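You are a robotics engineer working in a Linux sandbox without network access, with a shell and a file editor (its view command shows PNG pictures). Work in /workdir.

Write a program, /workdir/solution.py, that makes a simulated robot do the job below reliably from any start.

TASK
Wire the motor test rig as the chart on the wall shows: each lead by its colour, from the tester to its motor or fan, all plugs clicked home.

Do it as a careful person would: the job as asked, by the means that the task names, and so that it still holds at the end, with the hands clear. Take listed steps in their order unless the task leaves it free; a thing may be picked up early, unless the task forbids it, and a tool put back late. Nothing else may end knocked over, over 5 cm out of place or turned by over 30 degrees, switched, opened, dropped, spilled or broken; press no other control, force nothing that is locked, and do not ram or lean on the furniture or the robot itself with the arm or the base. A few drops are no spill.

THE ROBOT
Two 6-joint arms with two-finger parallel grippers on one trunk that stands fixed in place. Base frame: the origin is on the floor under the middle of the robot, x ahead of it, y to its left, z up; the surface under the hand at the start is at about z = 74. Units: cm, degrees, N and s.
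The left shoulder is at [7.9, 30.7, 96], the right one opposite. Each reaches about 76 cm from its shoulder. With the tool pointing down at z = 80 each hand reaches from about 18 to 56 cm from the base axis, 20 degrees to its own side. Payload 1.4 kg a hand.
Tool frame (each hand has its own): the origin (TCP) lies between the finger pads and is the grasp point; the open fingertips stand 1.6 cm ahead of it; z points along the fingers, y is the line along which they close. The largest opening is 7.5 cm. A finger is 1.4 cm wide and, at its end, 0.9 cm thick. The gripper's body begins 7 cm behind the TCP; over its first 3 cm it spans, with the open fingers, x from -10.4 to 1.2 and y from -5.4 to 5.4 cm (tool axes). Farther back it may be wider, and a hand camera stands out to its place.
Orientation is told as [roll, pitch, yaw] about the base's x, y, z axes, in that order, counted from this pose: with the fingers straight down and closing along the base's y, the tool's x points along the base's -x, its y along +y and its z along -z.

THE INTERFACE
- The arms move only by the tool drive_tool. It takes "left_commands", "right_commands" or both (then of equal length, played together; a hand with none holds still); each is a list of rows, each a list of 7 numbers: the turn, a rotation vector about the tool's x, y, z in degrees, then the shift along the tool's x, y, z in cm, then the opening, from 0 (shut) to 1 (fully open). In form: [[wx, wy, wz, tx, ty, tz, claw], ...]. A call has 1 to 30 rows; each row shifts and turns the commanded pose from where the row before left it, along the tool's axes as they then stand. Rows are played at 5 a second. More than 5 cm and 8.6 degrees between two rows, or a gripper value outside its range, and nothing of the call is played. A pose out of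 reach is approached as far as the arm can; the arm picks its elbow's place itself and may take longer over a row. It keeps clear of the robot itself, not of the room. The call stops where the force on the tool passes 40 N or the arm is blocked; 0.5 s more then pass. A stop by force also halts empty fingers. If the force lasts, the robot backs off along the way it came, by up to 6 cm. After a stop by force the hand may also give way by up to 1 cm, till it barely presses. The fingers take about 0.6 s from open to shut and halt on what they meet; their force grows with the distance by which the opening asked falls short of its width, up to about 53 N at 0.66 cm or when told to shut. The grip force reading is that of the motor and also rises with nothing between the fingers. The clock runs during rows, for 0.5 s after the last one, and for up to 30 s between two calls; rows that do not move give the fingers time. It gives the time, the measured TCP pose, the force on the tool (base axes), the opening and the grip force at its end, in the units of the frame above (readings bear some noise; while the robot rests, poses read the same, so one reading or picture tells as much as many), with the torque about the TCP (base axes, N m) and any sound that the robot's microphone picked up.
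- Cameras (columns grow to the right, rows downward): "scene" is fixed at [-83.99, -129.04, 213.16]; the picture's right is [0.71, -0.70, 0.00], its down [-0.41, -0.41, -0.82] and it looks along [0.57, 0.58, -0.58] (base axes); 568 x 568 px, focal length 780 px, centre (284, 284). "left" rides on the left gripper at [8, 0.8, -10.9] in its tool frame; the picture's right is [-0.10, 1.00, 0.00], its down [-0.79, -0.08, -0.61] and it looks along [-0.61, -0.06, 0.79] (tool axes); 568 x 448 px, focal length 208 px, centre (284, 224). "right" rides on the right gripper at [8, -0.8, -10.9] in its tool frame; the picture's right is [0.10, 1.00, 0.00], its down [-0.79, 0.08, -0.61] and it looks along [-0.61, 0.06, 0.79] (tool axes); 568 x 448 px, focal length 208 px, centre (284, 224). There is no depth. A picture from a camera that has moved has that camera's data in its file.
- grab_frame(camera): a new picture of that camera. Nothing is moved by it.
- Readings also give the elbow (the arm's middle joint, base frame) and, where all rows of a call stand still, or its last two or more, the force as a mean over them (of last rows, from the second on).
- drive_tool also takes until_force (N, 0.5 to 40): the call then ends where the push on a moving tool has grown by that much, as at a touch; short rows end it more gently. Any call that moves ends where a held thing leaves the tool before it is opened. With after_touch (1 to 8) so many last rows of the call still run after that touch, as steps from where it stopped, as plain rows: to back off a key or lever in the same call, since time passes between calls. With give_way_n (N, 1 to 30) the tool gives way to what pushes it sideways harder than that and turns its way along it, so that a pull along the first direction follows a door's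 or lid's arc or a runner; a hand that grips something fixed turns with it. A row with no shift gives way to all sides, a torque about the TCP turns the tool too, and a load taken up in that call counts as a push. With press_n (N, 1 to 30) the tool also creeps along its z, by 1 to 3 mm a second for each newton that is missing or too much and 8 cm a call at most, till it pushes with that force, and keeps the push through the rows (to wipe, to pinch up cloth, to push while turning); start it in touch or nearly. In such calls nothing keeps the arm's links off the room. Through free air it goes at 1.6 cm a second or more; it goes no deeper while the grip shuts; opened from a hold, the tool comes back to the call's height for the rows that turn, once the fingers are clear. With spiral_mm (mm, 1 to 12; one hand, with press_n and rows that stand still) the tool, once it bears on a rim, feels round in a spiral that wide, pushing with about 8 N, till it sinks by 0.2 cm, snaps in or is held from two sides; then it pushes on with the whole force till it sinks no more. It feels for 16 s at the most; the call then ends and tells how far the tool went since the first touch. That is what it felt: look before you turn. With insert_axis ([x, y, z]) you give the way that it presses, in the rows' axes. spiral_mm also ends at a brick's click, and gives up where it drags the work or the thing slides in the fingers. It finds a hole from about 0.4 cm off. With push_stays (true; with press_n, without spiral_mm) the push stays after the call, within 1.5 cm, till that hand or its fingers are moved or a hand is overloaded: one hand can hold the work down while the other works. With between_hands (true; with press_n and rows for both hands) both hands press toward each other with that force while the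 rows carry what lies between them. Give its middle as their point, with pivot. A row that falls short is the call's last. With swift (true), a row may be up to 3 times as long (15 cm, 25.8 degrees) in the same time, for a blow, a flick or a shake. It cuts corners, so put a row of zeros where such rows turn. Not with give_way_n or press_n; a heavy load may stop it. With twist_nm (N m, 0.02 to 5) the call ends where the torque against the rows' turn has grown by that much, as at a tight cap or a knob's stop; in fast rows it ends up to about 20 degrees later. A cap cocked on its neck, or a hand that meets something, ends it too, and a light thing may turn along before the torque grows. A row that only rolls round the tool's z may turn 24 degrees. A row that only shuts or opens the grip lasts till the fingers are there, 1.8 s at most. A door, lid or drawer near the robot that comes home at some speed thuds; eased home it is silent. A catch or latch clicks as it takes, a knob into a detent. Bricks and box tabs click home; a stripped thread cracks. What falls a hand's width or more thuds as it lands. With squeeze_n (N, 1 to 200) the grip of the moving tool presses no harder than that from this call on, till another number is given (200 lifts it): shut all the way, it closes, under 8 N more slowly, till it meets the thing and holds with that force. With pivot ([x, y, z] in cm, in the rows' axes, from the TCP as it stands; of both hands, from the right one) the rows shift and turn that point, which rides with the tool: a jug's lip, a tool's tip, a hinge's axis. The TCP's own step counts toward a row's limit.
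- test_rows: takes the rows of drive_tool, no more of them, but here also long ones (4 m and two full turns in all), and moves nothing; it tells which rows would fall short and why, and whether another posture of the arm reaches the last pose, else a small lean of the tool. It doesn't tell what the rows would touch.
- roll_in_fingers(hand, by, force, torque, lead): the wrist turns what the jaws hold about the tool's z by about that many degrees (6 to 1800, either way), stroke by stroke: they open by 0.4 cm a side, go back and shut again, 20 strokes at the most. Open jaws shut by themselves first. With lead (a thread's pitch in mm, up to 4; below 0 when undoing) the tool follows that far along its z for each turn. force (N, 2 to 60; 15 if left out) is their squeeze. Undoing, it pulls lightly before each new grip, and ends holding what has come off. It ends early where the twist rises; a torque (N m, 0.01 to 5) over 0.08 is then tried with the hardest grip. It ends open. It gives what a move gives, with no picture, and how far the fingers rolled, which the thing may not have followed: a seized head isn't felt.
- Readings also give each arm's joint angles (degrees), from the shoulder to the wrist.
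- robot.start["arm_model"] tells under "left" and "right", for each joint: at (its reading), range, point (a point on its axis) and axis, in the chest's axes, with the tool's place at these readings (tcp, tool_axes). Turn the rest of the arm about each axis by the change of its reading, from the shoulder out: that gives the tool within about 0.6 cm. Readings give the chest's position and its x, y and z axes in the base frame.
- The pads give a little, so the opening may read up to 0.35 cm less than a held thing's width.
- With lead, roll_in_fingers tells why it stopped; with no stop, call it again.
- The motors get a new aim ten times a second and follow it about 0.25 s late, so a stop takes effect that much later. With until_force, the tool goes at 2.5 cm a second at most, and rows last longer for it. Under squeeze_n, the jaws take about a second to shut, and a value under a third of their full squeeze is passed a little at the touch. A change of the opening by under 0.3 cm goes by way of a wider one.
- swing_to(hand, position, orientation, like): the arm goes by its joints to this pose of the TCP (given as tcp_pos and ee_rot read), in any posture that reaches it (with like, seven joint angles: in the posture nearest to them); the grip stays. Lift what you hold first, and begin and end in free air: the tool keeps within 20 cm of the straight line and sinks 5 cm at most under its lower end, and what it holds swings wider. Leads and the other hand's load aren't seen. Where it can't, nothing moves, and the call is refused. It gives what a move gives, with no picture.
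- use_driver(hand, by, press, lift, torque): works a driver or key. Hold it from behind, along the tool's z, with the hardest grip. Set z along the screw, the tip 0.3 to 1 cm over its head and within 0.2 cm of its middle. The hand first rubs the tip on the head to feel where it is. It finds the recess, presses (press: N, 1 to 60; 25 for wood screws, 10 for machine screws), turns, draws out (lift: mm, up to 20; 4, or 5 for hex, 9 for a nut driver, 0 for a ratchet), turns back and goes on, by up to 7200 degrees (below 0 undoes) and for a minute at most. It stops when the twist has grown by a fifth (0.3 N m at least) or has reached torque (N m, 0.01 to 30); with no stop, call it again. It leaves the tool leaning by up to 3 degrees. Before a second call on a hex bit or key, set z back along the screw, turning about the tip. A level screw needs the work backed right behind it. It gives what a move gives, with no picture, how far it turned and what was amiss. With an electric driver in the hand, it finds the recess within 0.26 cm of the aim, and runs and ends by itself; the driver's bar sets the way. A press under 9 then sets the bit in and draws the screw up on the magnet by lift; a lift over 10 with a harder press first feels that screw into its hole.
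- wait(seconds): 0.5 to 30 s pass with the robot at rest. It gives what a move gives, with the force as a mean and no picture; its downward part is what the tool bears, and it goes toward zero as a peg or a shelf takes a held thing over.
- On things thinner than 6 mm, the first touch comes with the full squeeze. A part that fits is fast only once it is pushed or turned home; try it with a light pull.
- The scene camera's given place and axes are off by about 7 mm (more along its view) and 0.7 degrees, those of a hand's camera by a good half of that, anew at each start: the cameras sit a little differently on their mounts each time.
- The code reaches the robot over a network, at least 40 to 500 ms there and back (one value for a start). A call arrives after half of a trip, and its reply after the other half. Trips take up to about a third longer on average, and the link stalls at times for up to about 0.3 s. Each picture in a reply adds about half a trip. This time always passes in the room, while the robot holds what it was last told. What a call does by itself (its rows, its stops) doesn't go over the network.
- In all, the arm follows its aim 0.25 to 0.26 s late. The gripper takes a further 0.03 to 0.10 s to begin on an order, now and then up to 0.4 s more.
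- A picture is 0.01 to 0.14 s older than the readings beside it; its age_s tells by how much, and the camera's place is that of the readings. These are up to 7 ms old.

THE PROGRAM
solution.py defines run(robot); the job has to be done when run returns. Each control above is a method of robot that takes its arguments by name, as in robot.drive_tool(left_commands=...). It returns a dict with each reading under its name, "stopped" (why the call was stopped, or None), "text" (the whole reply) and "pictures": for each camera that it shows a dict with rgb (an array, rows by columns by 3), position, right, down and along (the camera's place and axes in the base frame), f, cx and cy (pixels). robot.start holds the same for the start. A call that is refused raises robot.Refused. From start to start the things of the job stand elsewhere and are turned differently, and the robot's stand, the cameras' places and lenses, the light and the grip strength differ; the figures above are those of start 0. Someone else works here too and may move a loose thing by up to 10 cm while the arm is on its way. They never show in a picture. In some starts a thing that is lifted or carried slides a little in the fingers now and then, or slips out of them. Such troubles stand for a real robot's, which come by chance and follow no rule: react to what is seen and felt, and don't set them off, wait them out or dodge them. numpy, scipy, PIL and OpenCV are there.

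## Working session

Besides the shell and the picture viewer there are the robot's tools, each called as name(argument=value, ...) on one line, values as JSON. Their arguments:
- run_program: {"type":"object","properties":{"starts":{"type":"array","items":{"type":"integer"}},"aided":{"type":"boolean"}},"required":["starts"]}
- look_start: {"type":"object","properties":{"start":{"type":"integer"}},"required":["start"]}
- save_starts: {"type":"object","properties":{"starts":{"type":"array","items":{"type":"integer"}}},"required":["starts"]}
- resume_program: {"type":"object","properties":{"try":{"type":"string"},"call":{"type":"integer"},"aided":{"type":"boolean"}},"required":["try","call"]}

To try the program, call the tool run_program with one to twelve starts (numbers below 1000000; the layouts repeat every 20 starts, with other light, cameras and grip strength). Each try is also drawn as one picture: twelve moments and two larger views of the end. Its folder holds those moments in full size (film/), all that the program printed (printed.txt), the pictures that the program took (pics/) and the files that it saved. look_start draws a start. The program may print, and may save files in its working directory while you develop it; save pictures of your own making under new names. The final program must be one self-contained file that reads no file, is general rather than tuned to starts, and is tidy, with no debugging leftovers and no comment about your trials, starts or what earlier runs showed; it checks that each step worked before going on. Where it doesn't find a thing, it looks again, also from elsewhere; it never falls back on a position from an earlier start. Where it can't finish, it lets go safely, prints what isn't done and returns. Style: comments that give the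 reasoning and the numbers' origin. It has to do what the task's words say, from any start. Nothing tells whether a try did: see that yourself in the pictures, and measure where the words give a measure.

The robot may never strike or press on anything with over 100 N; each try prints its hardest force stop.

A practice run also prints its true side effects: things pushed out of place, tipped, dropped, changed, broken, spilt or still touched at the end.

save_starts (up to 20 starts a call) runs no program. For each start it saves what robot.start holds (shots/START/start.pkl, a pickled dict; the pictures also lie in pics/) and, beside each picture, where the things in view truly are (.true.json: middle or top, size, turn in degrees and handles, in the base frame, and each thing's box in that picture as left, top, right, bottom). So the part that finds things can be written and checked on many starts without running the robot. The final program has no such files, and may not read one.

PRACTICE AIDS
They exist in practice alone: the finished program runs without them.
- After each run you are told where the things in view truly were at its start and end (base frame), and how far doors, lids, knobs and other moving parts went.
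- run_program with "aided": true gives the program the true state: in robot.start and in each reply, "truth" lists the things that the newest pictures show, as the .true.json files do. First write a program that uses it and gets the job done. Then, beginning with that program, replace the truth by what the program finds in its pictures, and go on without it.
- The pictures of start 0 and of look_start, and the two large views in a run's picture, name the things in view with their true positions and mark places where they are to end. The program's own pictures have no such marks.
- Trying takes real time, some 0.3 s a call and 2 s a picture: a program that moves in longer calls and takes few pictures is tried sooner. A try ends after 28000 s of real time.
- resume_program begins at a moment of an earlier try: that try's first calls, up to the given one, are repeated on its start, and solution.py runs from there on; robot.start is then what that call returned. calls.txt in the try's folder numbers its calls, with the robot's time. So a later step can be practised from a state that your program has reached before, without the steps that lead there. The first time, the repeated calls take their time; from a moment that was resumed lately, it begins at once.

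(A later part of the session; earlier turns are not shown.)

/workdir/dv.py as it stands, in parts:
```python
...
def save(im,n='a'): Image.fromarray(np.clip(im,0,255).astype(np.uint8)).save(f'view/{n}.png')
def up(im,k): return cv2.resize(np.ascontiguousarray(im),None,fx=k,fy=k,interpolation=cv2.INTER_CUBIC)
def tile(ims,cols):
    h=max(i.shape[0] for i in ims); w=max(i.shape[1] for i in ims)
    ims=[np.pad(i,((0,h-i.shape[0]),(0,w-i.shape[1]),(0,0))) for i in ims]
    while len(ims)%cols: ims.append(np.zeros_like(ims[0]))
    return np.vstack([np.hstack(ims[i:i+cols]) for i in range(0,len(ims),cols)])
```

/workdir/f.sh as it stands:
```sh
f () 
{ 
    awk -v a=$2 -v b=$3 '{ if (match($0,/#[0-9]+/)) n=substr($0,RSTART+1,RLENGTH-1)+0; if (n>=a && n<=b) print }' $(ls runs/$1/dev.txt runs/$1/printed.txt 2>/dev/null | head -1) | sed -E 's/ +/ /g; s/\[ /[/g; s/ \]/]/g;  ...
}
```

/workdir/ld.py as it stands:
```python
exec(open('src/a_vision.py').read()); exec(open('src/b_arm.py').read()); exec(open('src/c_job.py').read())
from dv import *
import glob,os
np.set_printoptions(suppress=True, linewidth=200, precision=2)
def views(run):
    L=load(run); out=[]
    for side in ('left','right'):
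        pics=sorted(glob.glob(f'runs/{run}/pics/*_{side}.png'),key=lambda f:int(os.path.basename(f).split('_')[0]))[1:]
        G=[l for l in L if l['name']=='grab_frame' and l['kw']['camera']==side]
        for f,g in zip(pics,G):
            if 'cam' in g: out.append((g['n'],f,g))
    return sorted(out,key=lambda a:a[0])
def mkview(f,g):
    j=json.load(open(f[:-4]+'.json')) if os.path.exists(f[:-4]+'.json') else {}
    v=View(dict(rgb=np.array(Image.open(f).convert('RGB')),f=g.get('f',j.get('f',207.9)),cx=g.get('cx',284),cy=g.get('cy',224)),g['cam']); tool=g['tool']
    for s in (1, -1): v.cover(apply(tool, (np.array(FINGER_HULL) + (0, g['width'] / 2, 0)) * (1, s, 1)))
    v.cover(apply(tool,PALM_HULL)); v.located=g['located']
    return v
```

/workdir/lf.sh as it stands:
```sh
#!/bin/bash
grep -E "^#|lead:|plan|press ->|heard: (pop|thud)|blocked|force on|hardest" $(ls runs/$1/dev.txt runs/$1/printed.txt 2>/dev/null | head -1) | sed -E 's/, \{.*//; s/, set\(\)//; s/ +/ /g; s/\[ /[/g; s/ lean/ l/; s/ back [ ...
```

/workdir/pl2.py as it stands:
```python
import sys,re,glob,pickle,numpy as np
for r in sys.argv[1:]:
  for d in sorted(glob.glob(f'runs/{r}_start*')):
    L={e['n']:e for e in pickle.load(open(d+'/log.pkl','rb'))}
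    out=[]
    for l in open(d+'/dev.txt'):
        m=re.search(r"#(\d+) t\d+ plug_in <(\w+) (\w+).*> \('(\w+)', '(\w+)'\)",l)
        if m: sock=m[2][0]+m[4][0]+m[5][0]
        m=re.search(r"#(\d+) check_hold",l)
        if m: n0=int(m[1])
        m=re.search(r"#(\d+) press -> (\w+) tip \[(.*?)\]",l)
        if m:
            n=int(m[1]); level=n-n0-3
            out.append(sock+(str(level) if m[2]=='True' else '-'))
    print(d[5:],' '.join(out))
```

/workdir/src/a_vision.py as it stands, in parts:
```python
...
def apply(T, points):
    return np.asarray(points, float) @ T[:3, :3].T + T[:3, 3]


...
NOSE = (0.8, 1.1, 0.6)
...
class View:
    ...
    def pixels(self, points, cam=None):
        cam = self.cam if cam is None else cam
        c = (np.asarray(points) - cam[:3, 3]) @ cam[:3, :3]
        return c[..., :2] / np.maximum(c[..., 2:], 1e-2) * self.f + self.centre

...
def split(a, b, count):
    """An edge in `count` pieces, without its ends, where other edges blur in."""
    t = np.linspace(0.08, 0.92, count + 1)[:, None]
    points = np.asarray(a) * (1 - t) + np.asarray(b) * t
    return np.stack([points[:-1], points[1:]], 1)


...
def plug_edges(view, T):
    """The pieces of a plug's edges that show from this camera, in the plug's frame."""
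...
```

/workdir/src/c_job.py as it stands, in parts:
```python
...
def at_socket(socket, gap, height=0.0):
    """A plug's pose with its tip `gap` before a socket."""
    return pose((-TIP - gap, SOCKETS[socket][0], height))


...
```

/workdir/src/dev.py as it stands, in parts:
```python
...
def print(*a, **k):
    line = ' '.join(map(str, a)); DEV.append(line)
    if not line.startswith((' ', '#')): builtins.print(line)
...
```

run_program(starts=[213,217,219,200,208,215,202,203,214,212,239,233])

```text
start 213: the program ran to its end; ended at 1011 s after 673 calls; force stops 0; side effects: none; picture: runs/024_start213/film.png
truly, at the start (base frame, cm): red lead middle [24.0, -22.9, 74.3]; red plug middle [33.1, -16.8, 74.6], turned -70.0 degrees; red plug middle [34.9, -21.7, 74.6], turned -70.0 degrees; green lead middle [18.7, 17.8, 74.3]; green plug middle [29.5, 16.3, 74.6], turned -112.0 degrees; green plug middle [27.6, 11.5, 74.6], turned -112.0 degrees; blue lead middle [15.7, -25.4, 74.4]; blue plug middle [26.0, -29.0, 74.6], turned -123.0 degrees; blue plug middle [23.1, -33.4, 74.6], turned -123.0 degrees; yellow lead middle [25.9, 6.8, 74.3]; yellow plug middle [36.0, 11.8, 74.6], turned -86.0 degrees; yellow plug middle [36.4, 6.6, 74.6], turned -86.0 degrees; white lead middle [25.1, -6.8, 74.3]; white plug middle [35.1, -2.2, 74.6], turned -79.0 degrees; white plug middle [36.1, -7.3, 74.6], turned -79.0 degrees
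truly, at the end (base frame, cm): red lead middle [29.9, 6.3, 75.9]; red plug middle [39.8, 13.5, 78.0], turned -90.0 degrees; red plug middle [39.8, -1.4, 78.0], turned -91.0 degrees; green lead middle [30.6, 0.5, 76.4]; green plug middle [39.8, -5.1, 78.0], turned -91.0 degrees; green plug middle [39.8, 6.0, 78.1], turned -89.0 degrees; blue lead middle [29.9, -16.1, 76.0]; blue plug middle [39.8, -8.8, 78.0], turned -89.0 degrees; blue plug middle [39.8, -23.5, 78.0], turned -91.0 degrees; yellow lead middle [31.3, -21.4, 77.4]; yellow plug middle [39.8, -30.0, 77.9], turned -90.0 degrees; yellow plug middle [39.8, -12.5, 78.1], turned -88.0 degrees; white lead middle [31.9, -26.7, 76.6]; white plug middle [39.8, -36.5, 78.0], turned -91.0 degrees; white plug middle [39.6, -16.4, 77.8], turned -83.0 degrees; folded orange t-shirt middle [9.0, -66.6, 77.1], turned -89.0 degrees
white lead: the plug isn't as it was
yellow lead: the plug didn't click home
All ten plugs are clicked home.
rig [39.86 -8.7  78.34  0.06] real 1824 cpu 84

start 217: the program ran to its end; ended at 723 s after 411 calls; force stops 0; side effects: none; picture: runs/024_start217/film.png
truly, at the start (base frame, cm): red lead middle [26.1, -14.7, 74.3]; red plug middle [35.4, -8.9, 74.6], turned -72.0 degrees; red plug middle [37.0, -13.8, 74.6], turned -72.0 degrees; green lead middle [16.1, 21.1, 74.3]; green plug middle [26.9, 22.8, 74.6], turned -95.0 degrees; green plug middle [26.4, 17.6, 74.6], turned -95.0 degrees; blue lead middle [26.2, -29.6, 74.3]; blue plug middle [35.7, -24.1, 74.6], turned -74.0 degrees; blue plug middle [37.1, -29.1, 74.6], turned -74.0 degrees; yellow lead middle [24.5, 10.0, 74.3]; yellow plug middle [33.8, 15.9, 74.6], turned -72.0 degrees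; yellow plug middle [35.4, 10.9, 74.6], turned -72.0 degrees; white lead middle [25.1, 0.2, 74.3]; white plug middle [35.3, 4.1, 74.6], turned -83.0 degrees; white plug middle [36.0, -1.0, 74.6], turned -83.0 degrees
truly, at the end (base frame, cm): red lead middle [29.9, 16.1, 76.2]; red plug middle [39.8, 23.5, 78.1], turned -89.0 degrees; red plug middle [39.8, 8.6, 78.0], turned -90.0 degrees; green lead middle [29.6, 10.4, 76.1]; green plug middle [39.8, 16.0, 78.0], turned -89.0 degrees; green plug middle [39.8, 4.9, 78.0], turned -91.0 degrees; blue lead middle [31.3, -6.1, 76.3]; blue plug middle [39.8, -13.4, 78.0], turned -92.0 degrees; blue plug middle [39.8, 1.2, 78.0], turned -89.0 degrees; yellow lead middle [31.5, -11.1, 76.5]; yellow plug middle [39.8, -19.9, 78.0], turned -91.0 degrees; yellow plug middle [39.8, -2.5, 78.0], turned -89.0 degrees; white lead middle [32.0, -16.2, 76.7]; white plug middle [39.8, -26.4, 77.9], turned -91.0 degrees; white plug middle [39.8, -6.2, 78.0], turned -89.0 degrees; folded orange t-shirt middle [9.1, -56.6, 77.1], turned -89.0 degrees
All ten plugs are clicked home.
rig [41.72 -0.13 78.11 -2.37] real 1250 cpu 43

start 219: the program ran to its end; ended at 714 s after 441 calls; force stops 0; side effects: none; picture: runs/024_start219/film.png
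truly, at the start (base frame, cm): red lead middle [26.9, -10.1, 74.4]; red plug middle [37.1, -6.3, 74.6], turned -84.0 degrees; red plug middle [37.7, -11.4, 74.6], turned -84.0 degrees; green lead middle [21.0, 23.4, 74.3]; green plug middle [31.9, 24.4, 74.6], turned -99.0 degrees; green plug middle [31.1, 19.3, 74.6], turned -99.0 degrees; blue lead middle [16.2, -12.5, 74.2]; blue plug middle [27.1, -11.8, 74.6], turned -100.0 degrees; blue plug middle [26.3, -16.9, 74.6], turned -100.0 degrees; yellow lead middle [25.4, 14.9, 74.3]; yellow plug middle [35.9, 11.7, 74.6], turned -121.0 degrees; yellow plug middle [33.2, 7.2, 74.6], turned -121.0 degrees; white lead middle [32.2, 2.9, 74.3]; white plug middle [42.1, 8.2, 74.6], turned -85.0 degrees; white plug middle [42.6, 3.0, 74.6], turned -85.0 degrees
truly, at the end (base frame, cm): red lead middle [36.5, 16.2, 76.6]; red plug middle [44.8, 8.6, 78.0], turned -92.0 degrees; red plug middle [44.8, 23.5, 78.1], turned -89.0 degrees; green lead middle [34.5, 10.4, 76.2]; green plug middle [44.7, 16.0, 78.0], turned -90.0 degrees; green plug middle [44.8, 4.9, 78.0], turned -91.0 degrees; blue lead middle [34.9, -6.0, 76.0]; blue plug middle [44.8, 1.2, 78.1], turned -89.0 degrees; blue plug middle [44.8, -13.4, 78.0], turned -92.0 degrees; yellow lead middle [36.5, -11.0, 76.5]; yellow plug middle [44.8, -19.9, 77.9], turned -92.0 degrees; yellow plug middle [44.8, -2.5, 78.1], turned -89.0 degrees; white lead middle [35.6, -16.9, 76.1]; white plug middle [44.8, -6.2, 78.0], turned -89.0 degrees; white plug middle [44.8, -26.5, 78.0], turned -90.0 degrees; folded orange t-shirt middle [14.1, -56.6, 77.1], turned -89.0 degrees
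All ten plugs are clicked home.
rig [45.4   1.89 78.3   1.21] real 1300 cpu 54

start 200: the program ran to its end; ended at 633 s after 431 calls; force stops 0; side effects: none; picture: runs/024_start200/film.png
truly, at the start (base frame, cm): red lead middle [28.6, -24.0, 74.4]; red plug middle [37.9, -19.1, 74.6], turned -83.0 degrees; red plug middle [40.2, -25.2, 74.6], turned -84.0 degrees; green lead middle [26.5, 14.6, 74.3]; green plug middle [37.4, 14.2, 74.6], turned -106.0 degrees; green plug middle [36.0, 9.2, 74.6], turned -106.0 degrees; blue lead middle [28.0, -28.3, 74.4]; blue plug middle [38.4, -31.3, 74.6], turned -120.0 degrees; blue plug middle [36.1, -35.8, 74.6], turned -119.0 degrees; yellow lead middle [36.0, -1.2, 74.3]; yellow plug middle [46.1, 3.3, 74.6], turned -79.0 degrees; yellow plug middle [46.7, -1.8, 74.6], turned -79.0 degrees; white lead middle [34.0, -8.9, 74.4]; white plug middle [44.5, -9.0, 74.6], turned -106.0 degrees; white plug middle [44.2, -13.4, 74.6], turned -106.0 degrees
truly, at the end (base frame, cm): red lead middle [41.1, 6.0, 76.4]; red plug middle [49.8, -1.4, 78.0], turned -91.0 degrees; red plug middle [49.8, 13.4, 78.0], turned -88.0 degrees; green lead middle [39.6, 0.4, 76.1]; green plug middle [49.8, 6.0, 78.1], turned -90.0 degrees; green plug middle [49.8, -5.1, 77.9], turned -90.0 degrees; blue lead middle [41.4, -16.1, 76.3]; blue plug middle [49.8, -23.5, 78.1], turned -91.0 degrees; blue plug middle [49.8, -8.8, 78.0], turned -89.0 degrees; yellow lead middle [41.5, -21.1, 76.3]; yellow plug middle [49.7, -30.0, 77.8], turned -90.0 degrees; yellow plug middle [49.8, -12.5, 78.0], turned -89.0 degrees; white lead middle [41.5, -26.4, 77.0]; white plug middle [49.8, -36.5, 78.1], turned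 -92.0 degrees; white plug middle [49.8, -16.3, 78.0], turned -87.0 degrees; folded orange t-shirt middle [19.0, -66.6, 77.1], turned -89.0 degrees
All ten plugs are clicked home.
rig [50.44 -9.41 78.28 -1.18] real 1193 cpu 56

start 208: the program ran to its end; ended at 844 s after 508 calls; force stops 0; side effects: none; picture: runs/024_start208/film.png
truly, at the start (base frame, cm): red lead middle [29.3, -23.8, 74.3]; red plug middle [36.8, -16.2, 74.6], turned -63.0 degrees; red plug middle [39.9, -20.4, 74.6], turned -58.0 degrees; green lead middle [24.4, 0.3, 74.3]; green plug middle [33.5, 6.3, 74.6], turned -70.0 degrees; green plug middle [35.2, 1.4, 74.6], turned -70.0 degrees; blue lead middle [24.9, -27.1, 74.4]; blue plug middle [35.9, -26.0, 74.6], turned -97.0 degrees; blue plug middle [35.0, -30.9, 74.6], turned -94.0 degrees; yellow lead middle [35.5, 3.2, 74.4]; yellow plug middle [44.7, 9.6, 74.6], turned -76.0 degrees; yellow plug middle [46.0, 4.5, 74.6], turned -76.0 degrees; white lead middle [36.2, -4.7, 74.3]; white plug middle [47.1, -4.9, 74.6], turned -105.0 degrees; white plug middle [45.8, -9.9, 74.6], turned -105.0 degrees
truly, at the end (base frame, cm): red lead middle [41.1, 6.1, 76.5]; red plug middle [49.7, -1.3, 78.1], turned -92.0 degrees; red plug middle [49.7, 13.4, 78.1], turned -88.0 degrees; green lead middle [39.6, 0.4, 75.9]; green plug middle [49.8, 6.0, 78.0], turned -90.0 degrees; green plug middle [49.8, -5.1, 77.9], turned -90.0 degrees; blue lead middle [41.3, -16.1, 76.1]; blue plug middle [49.8, -23.4, 78.0], turned -94.0 degrees; blue plug middle [49.8, -8.9, 77.9], turned -88.0 degrees; yellow lead middle [41.6, -21.1, 76.6]; yellow plug middle [49.8, -30.0, 78.0], turned -90.0 degrees; yellow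 plug middle [49.8, -12.5, 78.0], turned -90.0 degrees; white lead middle [40.5, -26.2, 76.1]; white plug middle [49.8, -16.2, 78.0], turned -89.0 degrees; white plug middle [49.7, -36.5, 78.1], turned -91.0 degrees; folded orange t-shirt middle [19.0, -66.6, 77.1], turned -89.0 degrees
All ten plugs are clicked home.
rig [ 49.51 -10.98  78.65  -3.17] real 1506 cpu 65

start 215: the program ran to its end; ended at 779 s after 558 calls; force stops 0; side effects: none; picture: runs/024_start215/film.png
truly, at the start (base frame, cm): red lead middle [31.2, -10.0, 74.3]; red plug middle [41.3, -14.1, 74.6], turned -126.0 degrees; red plug middle [38.3, -18.3, 74.6], turned -126.0 degrees; green lead middle [28.2, 20.5, 74.3]; green plug middle [38.5, 24.1, 74.6], turned -85.0 degrees; green plug middle [39.0, 18.9, 74.6], turned -85.0 degrees; blue lead middle [22.6, -23.7, 74.3]; blue plug middle [33.5, -25.2, 74.6], turned -111.0 degrees; blue plug middle [31.5, -30.0, 74.6], turned -111.0 degrees; yellow lead middle [22.1, 4.3, 74.4]; yellow plug middle [33.0, 8.1, 74.6], turned -79.0 degrees; yellow plug middle [32.4, 2.5, 74.8], turned -83.0 degrees; white lead middle [27.8, 0.2, 74.3]; white plug middle [38.5, -1.2, 74.6], turned -112.0 degrees; white plug middle [36.9, -6.2, 74.6], turned -111.0 degrees
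truly, at the end (base frame, cm): red lead middle [36.2, 11.3, 76.4]; red plug middle [44.8, 3.7, 78.0], turned -95.0 degrees; red plug middle [44.8, 18.5, 78.1], turned -89.0 degrees; green lead middle [34.6, 5.4, 76.1]; green plug middle [44.8, 11.0, 78.0], turned -90.0 degrees; green plug middle [44.8, -0.1, 78.0], turned -90.0 degrees; blue lead middle [34.7, -10.8, 76.1]; blue plug middle [44.8, -3.9, 78.1], turned -89.0 degrees; blue plug middle [44.6, -18.3, 78.0], turned -95.0 degrees; yellow lead middle [35.1, -16.2, 76.4]; yellow plug middle [44.8, -7.5, 78.0], turned -89.0 degrees; yellow plug middle [44.8, -25.0, 78.1], turned -90.0 degrees; white lead middle [36.5, -21.3, 77.0]; white plug middle [44.7, -31.4, 78.1], turned -93.0 degrees; white plug middle [44.8, -11.2, 78.0], turned -89.0 degrees; folded orange t-shirt middle [14.0, -61.6, 77.1], turned -89.0 degrees
All ten plugs are clicked home.
rig [46.04 -3.66 78.19  0.21] real 1461 cpu 73

start 202: the program ran to its end; ended at 1181 s after 748 calls; force stops 0; side effects: none; picture: runs/024_start202/film.png
truly, at the start (base frame, cm): red lead middle [34.0, -12.3, 74.3]; red plug middle [44.4, -9.0, 74.6], turned -86.0 degrees; red plug middle [44.8, -14.2, 74.6], turned -86.0 degrees; green lead middle [33.7, 30.2, 74.3]; green plug middle [44.3, 27.5, 74.6], turned -118.0 degrees; green plug middle [41.8, 22.9, 74.6], turned -118.0 degrees; blue lead middle [27.3, -14.8, 74.4]; blue plug middle [37.4, -10.7, 74.6], turned -82.0 degrees; blue plug middle [38.3, -15.9, 74.6], turned -80.0 degrees; yellow lead middle [35.0, 7.4, 74.3]; yellow plug middle [44.5, 11.7, 74.6], turned -71.0 degrees; yellow plug middle [46.2, 6.8, 74.6], turned -71.0 degrees; white lead middle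 [30.5, 0.3, 74.3]; white plug middle [40.4, 4.9, 74.6], turned -79.0 degrees; white plug middle [41.4, -0.2, 74.6], turned -79.0 degrees
truly, at the end (base frame, cm): red lead middle [41.2, 15.9, 76.5]; red plug middle [49.8, 8.6, 78.1], turned -90.0 degrees; red plug middle [49.7, 23.4, 78.1], turned -84.0 degrees; green lead middle [39.7, 10.3, 76.1]; green plug middle [49.8, 16.0, 78.0], turned -90.0 degrees; green plug middle [49.8, 4.9, 78.1], turned -90.0 degrees; blue lead middle [39.9, -6.1, 76.0]; blue plug middle [49.8, 1.2, 78.0], turned -89.0 degrees; blue plug middle [49.8, -13.5, 78.0], turned -90.0 degrees; yellow lead middle [41.6, -11.1, 76.5]; yellow plug middle [49.8, -19.9, 78.0], turned -92.0 degrees; yellow plug middle [49.7, -2.6, 78.1], turned -85.0 degrees; white lead middle [40.5, -16.3, 76.3]; white plug middle [49.7, -6.2, 78.1], turned -88.0 degrees; white plug middle [49.8, -26.5, 78.1], turned -90.0 degrees; folded orange t-shirt middle [19.1, -56.6, 77.1], turned -89.0 degrees
blue lead: the hand didn't get down to the plug
blue lead: the hand didn't get down to the plug
blue lead: the hand didn't get down to the plug
blue lead: the fingers rest on something
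blue lead: the fingers rest on something
blue lead: the hand didn't get down to the plug
All ten plugs are clicked home.
rig [49.76  3.01 78.41  2.34] real 1950 cpu 116

start 203: the program ran to its end; ended at 899 s after 546 calls; force stops 0; side effects: none; picture: runs/024_start203/film.png
truly, at the start (base frame, cm): red lead middle [24.9, -23.8, 74.3]; red plug middle [32.6, -16.0, 74.6], turned -58.0 degrees; red plug middle [35.3, -20.4, 74.6], turned -58.0 degrees; green lead middle [30.6, 7.8, 74.4]; green plug middle [39.5, 14.0, 74.6], turned -70.0 degrees; green plug middle [41.6, 9.2, 74.6], turned -69.0 degrees; blue lead middle [22.5, -34.5, 74.3]; blue plug middle [33.1, -31.7, 74.6], turned -89.0 degrees; blue plug middle [33.2, -36.9, 74.6], turned -89.0 degrees; yellow lead middle [30.7, 3.2, 74.4]; yellow plug middle [41.9, 2.0, 74.6], turned -109.0 degrees; yellow plug middle [39.3, -2.9, 74.6], turned -106.0 degrees; white lead middle [23.9, -7.0, 74.3]; white plug middle [34.7, -5.4, 74.6], turned -95.0 degrees; white plug middle [34.2, -10.6, 74.6], turned -95.0 degrees
truly, at the end (base frame, cm): red lead middle [34.8, 5.9, 76.3]; red plug middle [44.7, 13.5, 78.0], turned -89.0 degrees; red plug middle [44.8, -1.4, 78.1], turned -91.0 degrees; green lead middle [34.5, 0.4, 76.1]; green plug middle [44.7, 6.0, 78.0], turned -89.0 degrees; green plug middle [44.8, -5.0, 78.0], turned -91.0 degrees; blue lead middle [36.1, -16.1, 76.4]; blue plug middle [44.7, -23.4, 78.0], turned -92.0 degrees; blue plug middle [44.8, -8.9, 78.0], turned -87.0 degrees; yellow lead middle [35.2, -21.2, 75.9]; yellow plug middle [44.8, -12.5, 78.1], turned -88.0 degrees; yellow plug middle [44.8, -30.0, 78.0], turned -91.0 degrees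; white lead middle [36.3, -25.9, 77.4]; white plug middle [44.7, -36.3, 78.0], turned -96.0 degrees; white plug middle [44.8, -16.2, 77.9], turned -88.0 degrees; folded orange t-shirt middle [14.1, -66.6, 77.1], turned -89.0 degrees
All ten plugs are clicked home.
rig [45.26 -9.5  78.31 -1.08] real 1590 cpu 69

start 214: the program ran to its end; ended at 1239 s after 803 calls; force stops 0; side effects: none; picture: runs/024_start214/film.png
truly, at the start (base frame, cm): red lead middle [35.9, -11.3, 74.3]; red plug middle [46.8, -10.4, 74.6], turned -99.0 degrees; red plug middle [46.0, -15.5, 74.6], turned -99.0 degrees; green lead middle [33.2, 25.7, 74.3]; green plug middle [43.3, 30.0, 74.6], turned -81.0 degrees; green plug middle [44.1, 24.9, 74.6], turned -81.0 degrees; blue lead middle [31.3, -25.3, 74.3]; blue plug middle [42.2, -24.0, 74.6], turned -97.0 degrees; blue plug middle [41.6, -29.1, 74.6], turned -97.0 degrees; yellow lead middle [30.4, 7.5, 74.3]; yellow plug middle [40.5, 11.8, 74.6], turned -81.0 degrees; yellow plug middle [41.4, 6.6, 74.6], turned -81.0 degrees; white lead middle [33.5, -0.3, 74.3]; white plug middle [44.2, 1.8, 74.6], turned -93.0 degrees; white plug middle [43.9, -3.4, 74.6], turned -93.0 degrees; folded orange t-shirt middle [19.0, -56.6, 77.1], turned -89.0 degrees
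truly, at the end (base frame, cm): red lead middle [41.2, 16.1, 76.5]; red plug middle [49.8, 8.6, 78.1], turned -90.0 degrees; red plug middle [49.8, 23.4, 78.1], turned -89.0 degrees; green lead middle [39.6, 10.3, 76.0]; green plug middle [49.7, 16.0, 78.0], turned -90.0 degrees; green plug middle [49.8, 4.9, 78.0], turned -90.0 degrees; blue lead middle [41.3, -5.7, 76.1]; blue plug middle [49.7, -13.4, 78.1], turned -95.0 degrees; blue plug middle [49.8, 1.2, 78.0], turned -89.0 degrees; yellow lead middle [41.5, -11.2, 76.5]; yellow plug middle [49.8, -20.0, 78.2], turned -90.0 degrees; yellow plug middle [49.8, -2.6, 78.0], turned -87.0 degrees; white lead middle [41.4, -18.2, 77.4]; white plug middle [49.6, -26.4, 78.1], turned 86.0 degrees; white plug middle [49.7, -6.3, 78.2], turned -87.0 degrees; folded orange t-shirt middle [19.0, -56.6, 77.1], turned -89.0 degrees
white lead: the fingers didn't close on the cable alone
white lead: the plug sits askew in the fingers
white lead: the plug isn't as it was
white lead: the plug isn't as it was
white lead: the plug isn't as it was
white lead: the fingers didn't close on the plug alone
white lead: the fingers didn't close on the plug alone
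white lead: the fingers didn't close on the plug alone
All ten plugs are clicked home.
rig [51.14  0.98 78.11  0.1 ] real 2087 cpu 103

start 212: the program ran to its end; ended at 836 s after 561 calls; force stops 0; side effects: none; picture: runs/024_start212/film.png
truly, at the start (base frame, cm): red lead middle [29.4, -11.4, 74.3]; red plug middle [40.2, -13.0, 74.6], turned -112.0 degrees; red plug middle [38.3, -17.9, 74.6], turned -112.0 degrees; green lead middle [27.6, 23.7, 74.3]; green plug middle [38.5, 23.3, 74.6], turned -106.0 degrees; green plug middle [37.1, 18.3, 74.6], turned -106.0 degrees; blue lead middle [25.2, -21.8, 74.3]; blue plug middle [35.2, -26.3, 74.6], turned -128.0 degrees; blue plug middle [32.0, -30.4, 74.6], turned -128.0 degrees; yellow lead middle [31.0, 3.8, 74.3]; yellow plug middle [41.3, 7.4, 74.6], turned -82.0 degrees; yellow plug middle [41.9, 2.3, 74.6], turned -83.0 degrees; white lead middle [31.6, -3.5, 74.3]; white plug middle [42.5, -1.4, 74.6], turned -94.0 degrees; white plug middle [42.0, -6.6, 74.6], turned -94.0 degrees
truly, at the end (base frame, cm): red lead middle [35.9, 10.8, 76.3]; red plug middle [44.8, 3.6, 78.1], turned 89.0 degrees; red plug middle [44.8, 18.5, 78.1], turned 91.0 degrees; green lead middle [34.7, 5.5, 76.0]; green plug middle [44.8, 11.0, 78.0], turned -90.0 degrees; green plug middle [44.8, -0.1, 78.1], turned -91.0 degrees; blue lead middle [36.2, -11.0, 76.4]; blue plug middle [44.7, -18.4, 78.1], turned -93.0 degrees; blue plug middle [44.8, -3.8, 78.0], turned -90.0 degrees; yellow lead middle [36.6, -16.3, 76.3]; yellow plug middle [44.8, -24.9, 78.0], turned -92.0 degrees; yellow plug middle [44.8, -7.6, 78.0], turned -85.0 degrees; white lead middle [35.5, -21.5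, 76.1]; white plug middle [44.7, -11.3, 78.1], turned -86.0 degrees; white plug middle [44.8, -31.5, 78.1], turned -91.0 degrees; folded orange t-shirt middle [14.0, -61.6, 77.1], turned -89.0 degrees
All ten plugs are clicked home.
rig [45.03 -3.53 78.49  0.12] real 1508 cpu 74

start 239: the program ran to its end; ended at 771 s after 530 calls; force stops 0; side effects: none; picture: runs/024_start239/film.png
truly, at the start (base frame, cm): red lead middle [26.9, -10.1, 74.4]; red plug middle [37.1, -6.3, 74.6], turned -84.0 degrees; red plug middle [37.7, -11.4, 74.6], turned -84.0 degrees; green lead middle [21.0, 23.4, 74.3]; green plug middle [31.9, 24.4, 74.6], turned -99.0 degrees; green plug middle [31.1, 19.2, 74.6], turned -99.0 degrees; blue lead middle [16.2, -12.5, 74.2]; blue plug middle [27.1, -11.8, 74.6], turned -100.0 degrees; blue plug middle [26.3, -16.9, 74.6], turned -100.0 degrees; yellow lead middle [25.4, 14.9, 74.3]; yellow plug middle [35.9, 11.7, 74.6], turned -121.0 degrees; yellow plug middle [33.2, 7.2, 74.6], turned -121.0 degrees; white lead middle [32.2, 2.8, 74.3]; white plug middle [42.1, 8.1, 74.6], turned -85.0 degrees; white plug middle [42.6, 3.0, 74.6], turned -85.0 degrees
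truly, at the end (base frame, cm): red lead middle [34.9, 15.8, 76.1]; red plug middle [44.8, 23.5, 78.0], turned -89.0 degrees; red plug middle [44.8, 8.6, 78.0], turned -90.0 degrees; green lead middle [34.6, 10.1, 75.9]; green plug middle [44.8, 16.0, 78.0], turned -89.0 degrees; green plug middle [44.7, 4.9, 77.9], turned -89.0 degrees; blue lead middle [34.9, -6.0, 76.0]; blue plug middle [44.8, 1.2, 78.0], turned -89.0 degrees; blue plug middle [44.8, -13.5, 78.0], turned -90.0 degrees; yellow lead middle [36.2, -11.2, 77.5]; yellow plug middle [44.8, -20.0, 78.0], turned -90.0 degrees; yellow plug middle [44.8, -2.5, 78.1], turned -89.0 degrees; white lead middle [36.6, -16.4, 76.9]; white plug middle [44.8, -26.5, 78.0], turned -92.0 degrees; white plug middle [44.8, -6.2, 78.0], turned -89.0 degrees; folded orange t-shirt middle [14.0, -56.6, 77.1], turned -89.0 degrees
All ten plugs are clicked home.
rig [45.36  1.88 78.18  1.21] real 1449 cpu 68

start 233: the program ran to its end; ended at 1066 s after 731 calls; force stops 0; side effects: none; picture: runs/024_start233/film.png
truly, at the start (base frame, cm): red lead middle [24.0, -22.9, 74.3]; red plug middle [33.1, -16.8, 74.6], turned -70.0 degrees; red plug middle [34.9, -21.7, 74.6], turned -70.0 degrees; green lead middle [18.7, 17.8, 74.3]; green plug middle [29.5, 16.3, 74.6], turned -112.0 degrees; green plug middle [27.6, 11.5, 74.6], turned -112.0 degrees; blue lead middle [15.7, -25.4, 74.4]; blue plug middle [26.0, -29.0, 74.6], turned -123.0 degrees; blue plug middle [23.1, -33.4, 74.6], turned -123.0 degrees; yellow lead middle [25.9, 6.8, 74.3]; yellow plug middle [36.0, 11.8, 74.6], turned -86.0 degrees; yellow plug middle [36.4, 6.6, 74.6], turned -86.0 degrees; white lead middle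 [25.1, -6.8, 74.3]; white plug middle [35.1, -2.2, 74.6], turned -79.0 degrees; white plug middle [36.1, -7.3, 74.6], turned -79.0 degrees
truly, at the end (base frame, cm): red lead middle [29.8, 6.1, 75.9]; red plug middle [39.7, 13.4, 77.9], turned -89.0 degrees; red plug middle [39.8, -1.4, 78.0], turned -91.0 degrees; green lead middle [30.6, 0.5, 76.4]; green plug middle [39.8, -5.1, 78.1], turned -90.0 degrees; green plug middle [39.8, 6.0, 77.9], turned -90.0 degrees; blue lead middle [31.6, -15.9, 76.2]; blue plug middle [39.7, -23.4, 78.0], turned -93.0 degrees; blue plug middle [39.7, -8.9, 78.1], turned -88.0 degrees; yellow lead middle [30.2, -22.0, 76.1]; yellow plug middle [39.7, -12.5, 78.1], turned -90.0 degrees; yellow plug middle [39.8, -30.0, 77.9], turned -90.0 degrees; white lead middle [31.9, -26.4, 76.7]; white plug middle [39.8, -36.5, 77.9], turned -91.0 degrees; white plug middle [39.8, -16.3, 78.0], turned -86.0 degrees; folded orange t-shirt middle [9.0, -66.6, 77.1], turned -89.0 degrees
blue lead: the plug isn't as it was
All ten plugs are clicked home.
rig [39.89 -8.66 78.35  0.09] real 1826 cpu 93
```

```bash
cd /workdir; python3 pl2.py 024; . ./f.sh; grep -n "tester', 'FAN" runs/024_start213/dev.txt | cut -c1-170
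```

```text
024_start200 rlZ3 rtZ2 rtE2 rlE2 ltY1 rlY1 llX1 ltX2 rlF2 rtF1
024_start202 rtZ3 llZ1 rtE3 rlE1 ltY2 llY1 llX2 ltX2 rtF3 rlF1
024_start203 rtE2 rlE1 rlZ1 rtZ2 rtF1 rlF3 ltY2 llY1 ltX2 llX1
024_start208 rlZ4 rtZ3 rtF2 rlF1 rtE1 rlE1 ltY2 llY1 llX1 ltX1
024_start212 rtF2 rlF2 rtE3 rlE2 ltY1 llY1 llX3 ltX2 rlZ3 rtZ3
024_start213 rtZ2 rlZ1 rlF1 rtF0 rtE- rtE- rtE- rtE- rtE1 rlE0 llX1 ltX1 llY2 ltY1
024_start214 rtF2 rlF3 rlZ2 rtZ2 ltE2 rlE2 ltY2 llY1 llX2 ltX2 rlF4 rtF2 rlE2
024_start215 rtZ4 rlZ4 rtE1 rlE1 ltY2 llY1 llX2 ltX1 rlF3 rtF3
024_start217 rtF2 rlF- rlF0 rlZ1 rtZ2 ltE2 rlE2 ltY2 llY2 llX2 ltX3
024_start219 ltZ2 rlZ2 rtF3 rlF2 ltE2 rlE1 ltY2 llY1 llX1 ltX1
024_start233 rlZ1 ltZ1 rlF1 rtF1 ltX2 llX1 llY3 ltY2 rlE1 rtE1
024_start239 rtZ2 rlZ2 rlF2 rtF3 ltE2 rlE1 ltY1 llY1 ltX1 llX1
127:#282 t448 plug_in <right white [ -7.81 -23.13  -3.64] [-5.1  1.7 76. ] s0.43 lean 50.0 back 1.9 turn 0> ('tester', 'FAN')
135:#293 t467 plug_in <right white [ -7.94 -23.16  -3.42] [-2.2  3.3 75.5] s0.43 lean 50.0 back 1.9 turn 0> ('tester', 'FAN')
347:  #669 gap -> (('tester', 'FAN'), 0.47815309325054467, True, [(-0.2, 0.3, 0.98), (-0.48, 0.47, 0.95)])
```

```bash
cd /workdir; ./lf.sh 024_start214 130 | tail -n +22; grep -n "gap ->" runs/024_start214/dev.txt | cut -c1-150 | head -12
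```

```text
PLAN ('green', None) caught awkward 0s
  #311 plug_in <left green [-8 24 -3 ] [-3 -2 58 ] l 50> ('load', 'Y') OK
PLAN ('red', None) caught awkward 0s
  #337 plug_in <left red [-10 36 -3] [1 -2 -11] l 50> ('load', 'X') OK
PLAN ('red', None) caught awkward 0s
  #364 plug_in <left red [-7 39 -3] [2 -1 42] l 50> ('tester', 'X') OK
PLAN None caught awkward 0s
  #387 inspect
PLAN ('white', None) caught awkward w 0s
  #429 tug <right white [-13 -16 -3] [0 0 22] l 10> [-6 -2 -0 ] !! the fingers didn't close on the cable alone
PLAN ('white', None) caught awkward w 0s
  #471 tug <right white [-10 -18 -3] [0 0 -50] l 30> [-4 5 0 ] { #477 heard: pop}
PLAN ('white', None) caught awkward 0s
  #482 shift <right white [-5 -23 -3] [-0 3 -41] l 40> -15
PLAN ('white', None) caught awkward 0s
  #499 plug_in <right white [-9 -20 -2] [-1 -5 -8] l 50> ('tester', 'FAN') !! the plug sits askew in the fingers
PLAN ('white', None) caught awkward w 0s
  #516 shift <right white [-13 -22 -2] [92 -0 -20] l 20> -14
PLAN ('white', None) caught awkward 0s
  #535 plug_in <right white [-11 -18 -3] [3 -2 0] l 50> ('tester', 'FAN') !! the plug isn't as it was
PLAN ('white', None) caught awkward 0s
  #542 plug_in <right white [-11 -18 -3] [3 -2 1] l 50> ('tester', 'FAN') !! the plug isn't as it was
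PLAN ('white', None) caught awkward 0s
  #547 plug_in <right white [-12 -18 -2] [3 -3 2] l 50> ('tester', 'FAN') !! the plug isn't as it was
PLAN ('white', None) caught awkward 0s
  #554 shift <right white [-11 -18 -3 ] [2 -2 1] l 0> -10 !! the fingers didn't close on the plug alone
PLAN ('white', None) caught awkward 0s
  #566 tug <right white [-17 -17 -3] [0 0 -51] l 30> [-4 5 0 ]
PLAN ('white', None) caught awkward 0s
  #577 shift <right white [-18 -17 -2] [-9 -2 -28] l 20> -9 !! the fingers didn't close on the plug alone
PLAN ('white', None) caught awkward 0s
  #589 shift <right white [-18 -17 -2] [-9 -2 -29] l 20> -9 !! the fingers didn't close on the plug alone
PLAN ('white', None) caught awkward 0s
  #601 tug <right white [-22 -12 -3] [0 0 89] l 30> [0 7 0 ]
PLAN ('white', None) caught awkward 0s
  #612 shift <right white [-20 -15 -2] [-9 -2 -47] l 40> -7 { #622 heard: pop}
  #626 inspect
PLAN ('white', None) caught awkward 0s
  #647 plug_in <right white [-5 -8 -3] [-4 4 64] l 50> ('load', 'FAN') OK
PLAN ('white', None) caught awkward 0s
  #684 tug <right white [-11 -21 -3] [0 0 89] l 30> [-0 -7 -0 ]
PLAN ('white', None) caught awkward 0s
  #695 plug_in <right white [-10 -15 -3] [-1 -3 66] l 50> ('tester', 'FAN') OK
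PLAN None caught awkward 0s
  #719 inspect
PLAN ('yellow', None) caught awkward y 0s
  #754 tug <right yellow [-10 -12 -3] [0 0 -42] l 30> [-5 4 0 ] { #760 heard: pop}
PLAN ('yellow', None) caught awkward 0s
  #771 plug_in <right yellow [-6 -17 -3] [1 -1 -47] l 50> ('load', 'E') OK
PLAN None caught awkward 0s
  #793 inspect
200:  #389 gap -> (('load', 'X'), -0.003136250882213476, True, [(0.0, 0.43, 0.92), (-0.58, 0.3, 0.75)])
201:  #389 gap -> (('load', 'Y'), 0.13380340694648285, True, [(-0.13, 0.51, 0.99), (-0.33, 0.32, 0.95)])
202:  #391 gap -> (('tester', 'FAN'), 0.6041906960935388, True, [(-0.14, 0.27, 0.93), (-0.6, 0.27, 0.77)])
203:  #391 gap -> (('tester', 'Z'), -0.003983908174479911, True, [(0.0, 0.48, 0.97), (-0.49, 0.25, 0.85)])
204:  #391 gap -> (('tester', 'X'), -0.030990068194835407, True, [(0.03, 0.48, 0.97), (-0.56, 0.36, 0.78)])
205:  #391 gap -> (('tester', 'E'), -0.014518651797924331, True, [(0.01, 0.47, 0.98), (-0.49, 0.29, 0.82)])
206:  #391 gap -> (('tester', 'Y'), 0.017364077747233475, True, [(-0.02, 0.42, 0.99), (-0.56, 0.33, 0.86)])
207:  #394 gap -> (('load', 'E'), 0.16168804375272794, True, [(-0.16, 0.63, 0.94), (-0.16, 0.61, 0.94)])
208:  #394 gap -> (('load', 'FAN'), 0.011495894977429089, True, [(-0.01, 0.63, 0.94), (-0.5, 0.41, 0.77)])
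209:  #394 gap -> (('load', 'Z'), 0.06888664331015337, True, [(-0.07, 0.57, 0.93), (-0.21, 0.45, 0.91)])
341:  #629 gap -> (('load', 'X'), -0.02536227185987805, True, [(0.03, 0.4, 0.93), (-0.57, 0.28, 0.74)])
342:  #629 gap -> (('load', 'Y'), 0.1326206201154636, True, [(-0.13, 0.46, 0.98), (-0.46, 0.29, 0.92)])
```

```bash
cd /workdir; grep -n "gap ->" runs/024_start*/dev.txt | python3 -c "
import sys,re
for l in sys.stdin:
    m=re.search(r'(024_start\d+).*#(\d+) gap -> \((\(.*?\)), ([-\w.]+), (\w+), (.*)',l)
    if float(m[4])>0.27: print(m[1],m[2],m[3],m[4][:5],m[5],m[6])
"
cat > si.py <<'EOF'
import sys
exec(open('ld.py').read())
ims=[]
for a in sys.argv[1:]:
    run,n,e,c=a.split(','); n=int(n); sock=({'t':'tester','l':'load'}[e],c)
    V={k:(f,g) for k,f,g in views(run)}
    f,g=V[n]; v=mkview(f,g)
    home=at_socket(sock,-NOSE[0]); c=v.pixels(home[:3,3]).round().astype(int)
    x0,y0=c-40; S=5
    im=up(v.rgb[y0:y0+80,x0:x0+80],S).copy()
    for p in plug_edges(v,home):
        a,b=((v.pixels(apply(home,p))-(x0,y0)+0.5)*S).astype(int)
        cv2.circle(im,tuple(((a+b)//2).tolist()),1,(255,0,255),-1)
    im=im[::-1,::-1].copy(); cv2.putText(im,f'{run} {n}',(3,14),0,0.5,(255,255,0),1); ims.append(im)
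save(tile(ims,4))
EOF
```

```text
024_start200 429 ('load', 'E') 0.363 True [(-0.19, 0.54, 0.95), (-0.36, 0.6, 0.93)])
024_start213 669 ('tester', 'FAN') 0.478 True [(-0.2, 0.3, 0.98), (-0.48, 0.47, 0.95)])
024_start214 391 ('tester', 'FAN') 0.604 True [(-0.14, 0.27, 0.93), (-0.6, 0.27, 0.77)])
024_start214 634 ('load', 'FAN') 0.650 True [(0.19, 0.2, 0.57), (-0.65, 0.22, 0.36)])
024_start214 727 ('load', 'E') 0.619 True [(0.15, 0.29, 0.79), (-0.62, 0.38, 0.8)])
```

```bash
cd /workdir; python3 si.py 024_start200,429,l,E 024_start213,669,t,FAN 024_start214,391,t,FAN 024_start214,394,l,E 024_start214,634,l,FAN 024_start214,634,l,E 024_start214,727,l,E 024_start214,727,l,FAN
```

```text
(no output)
```

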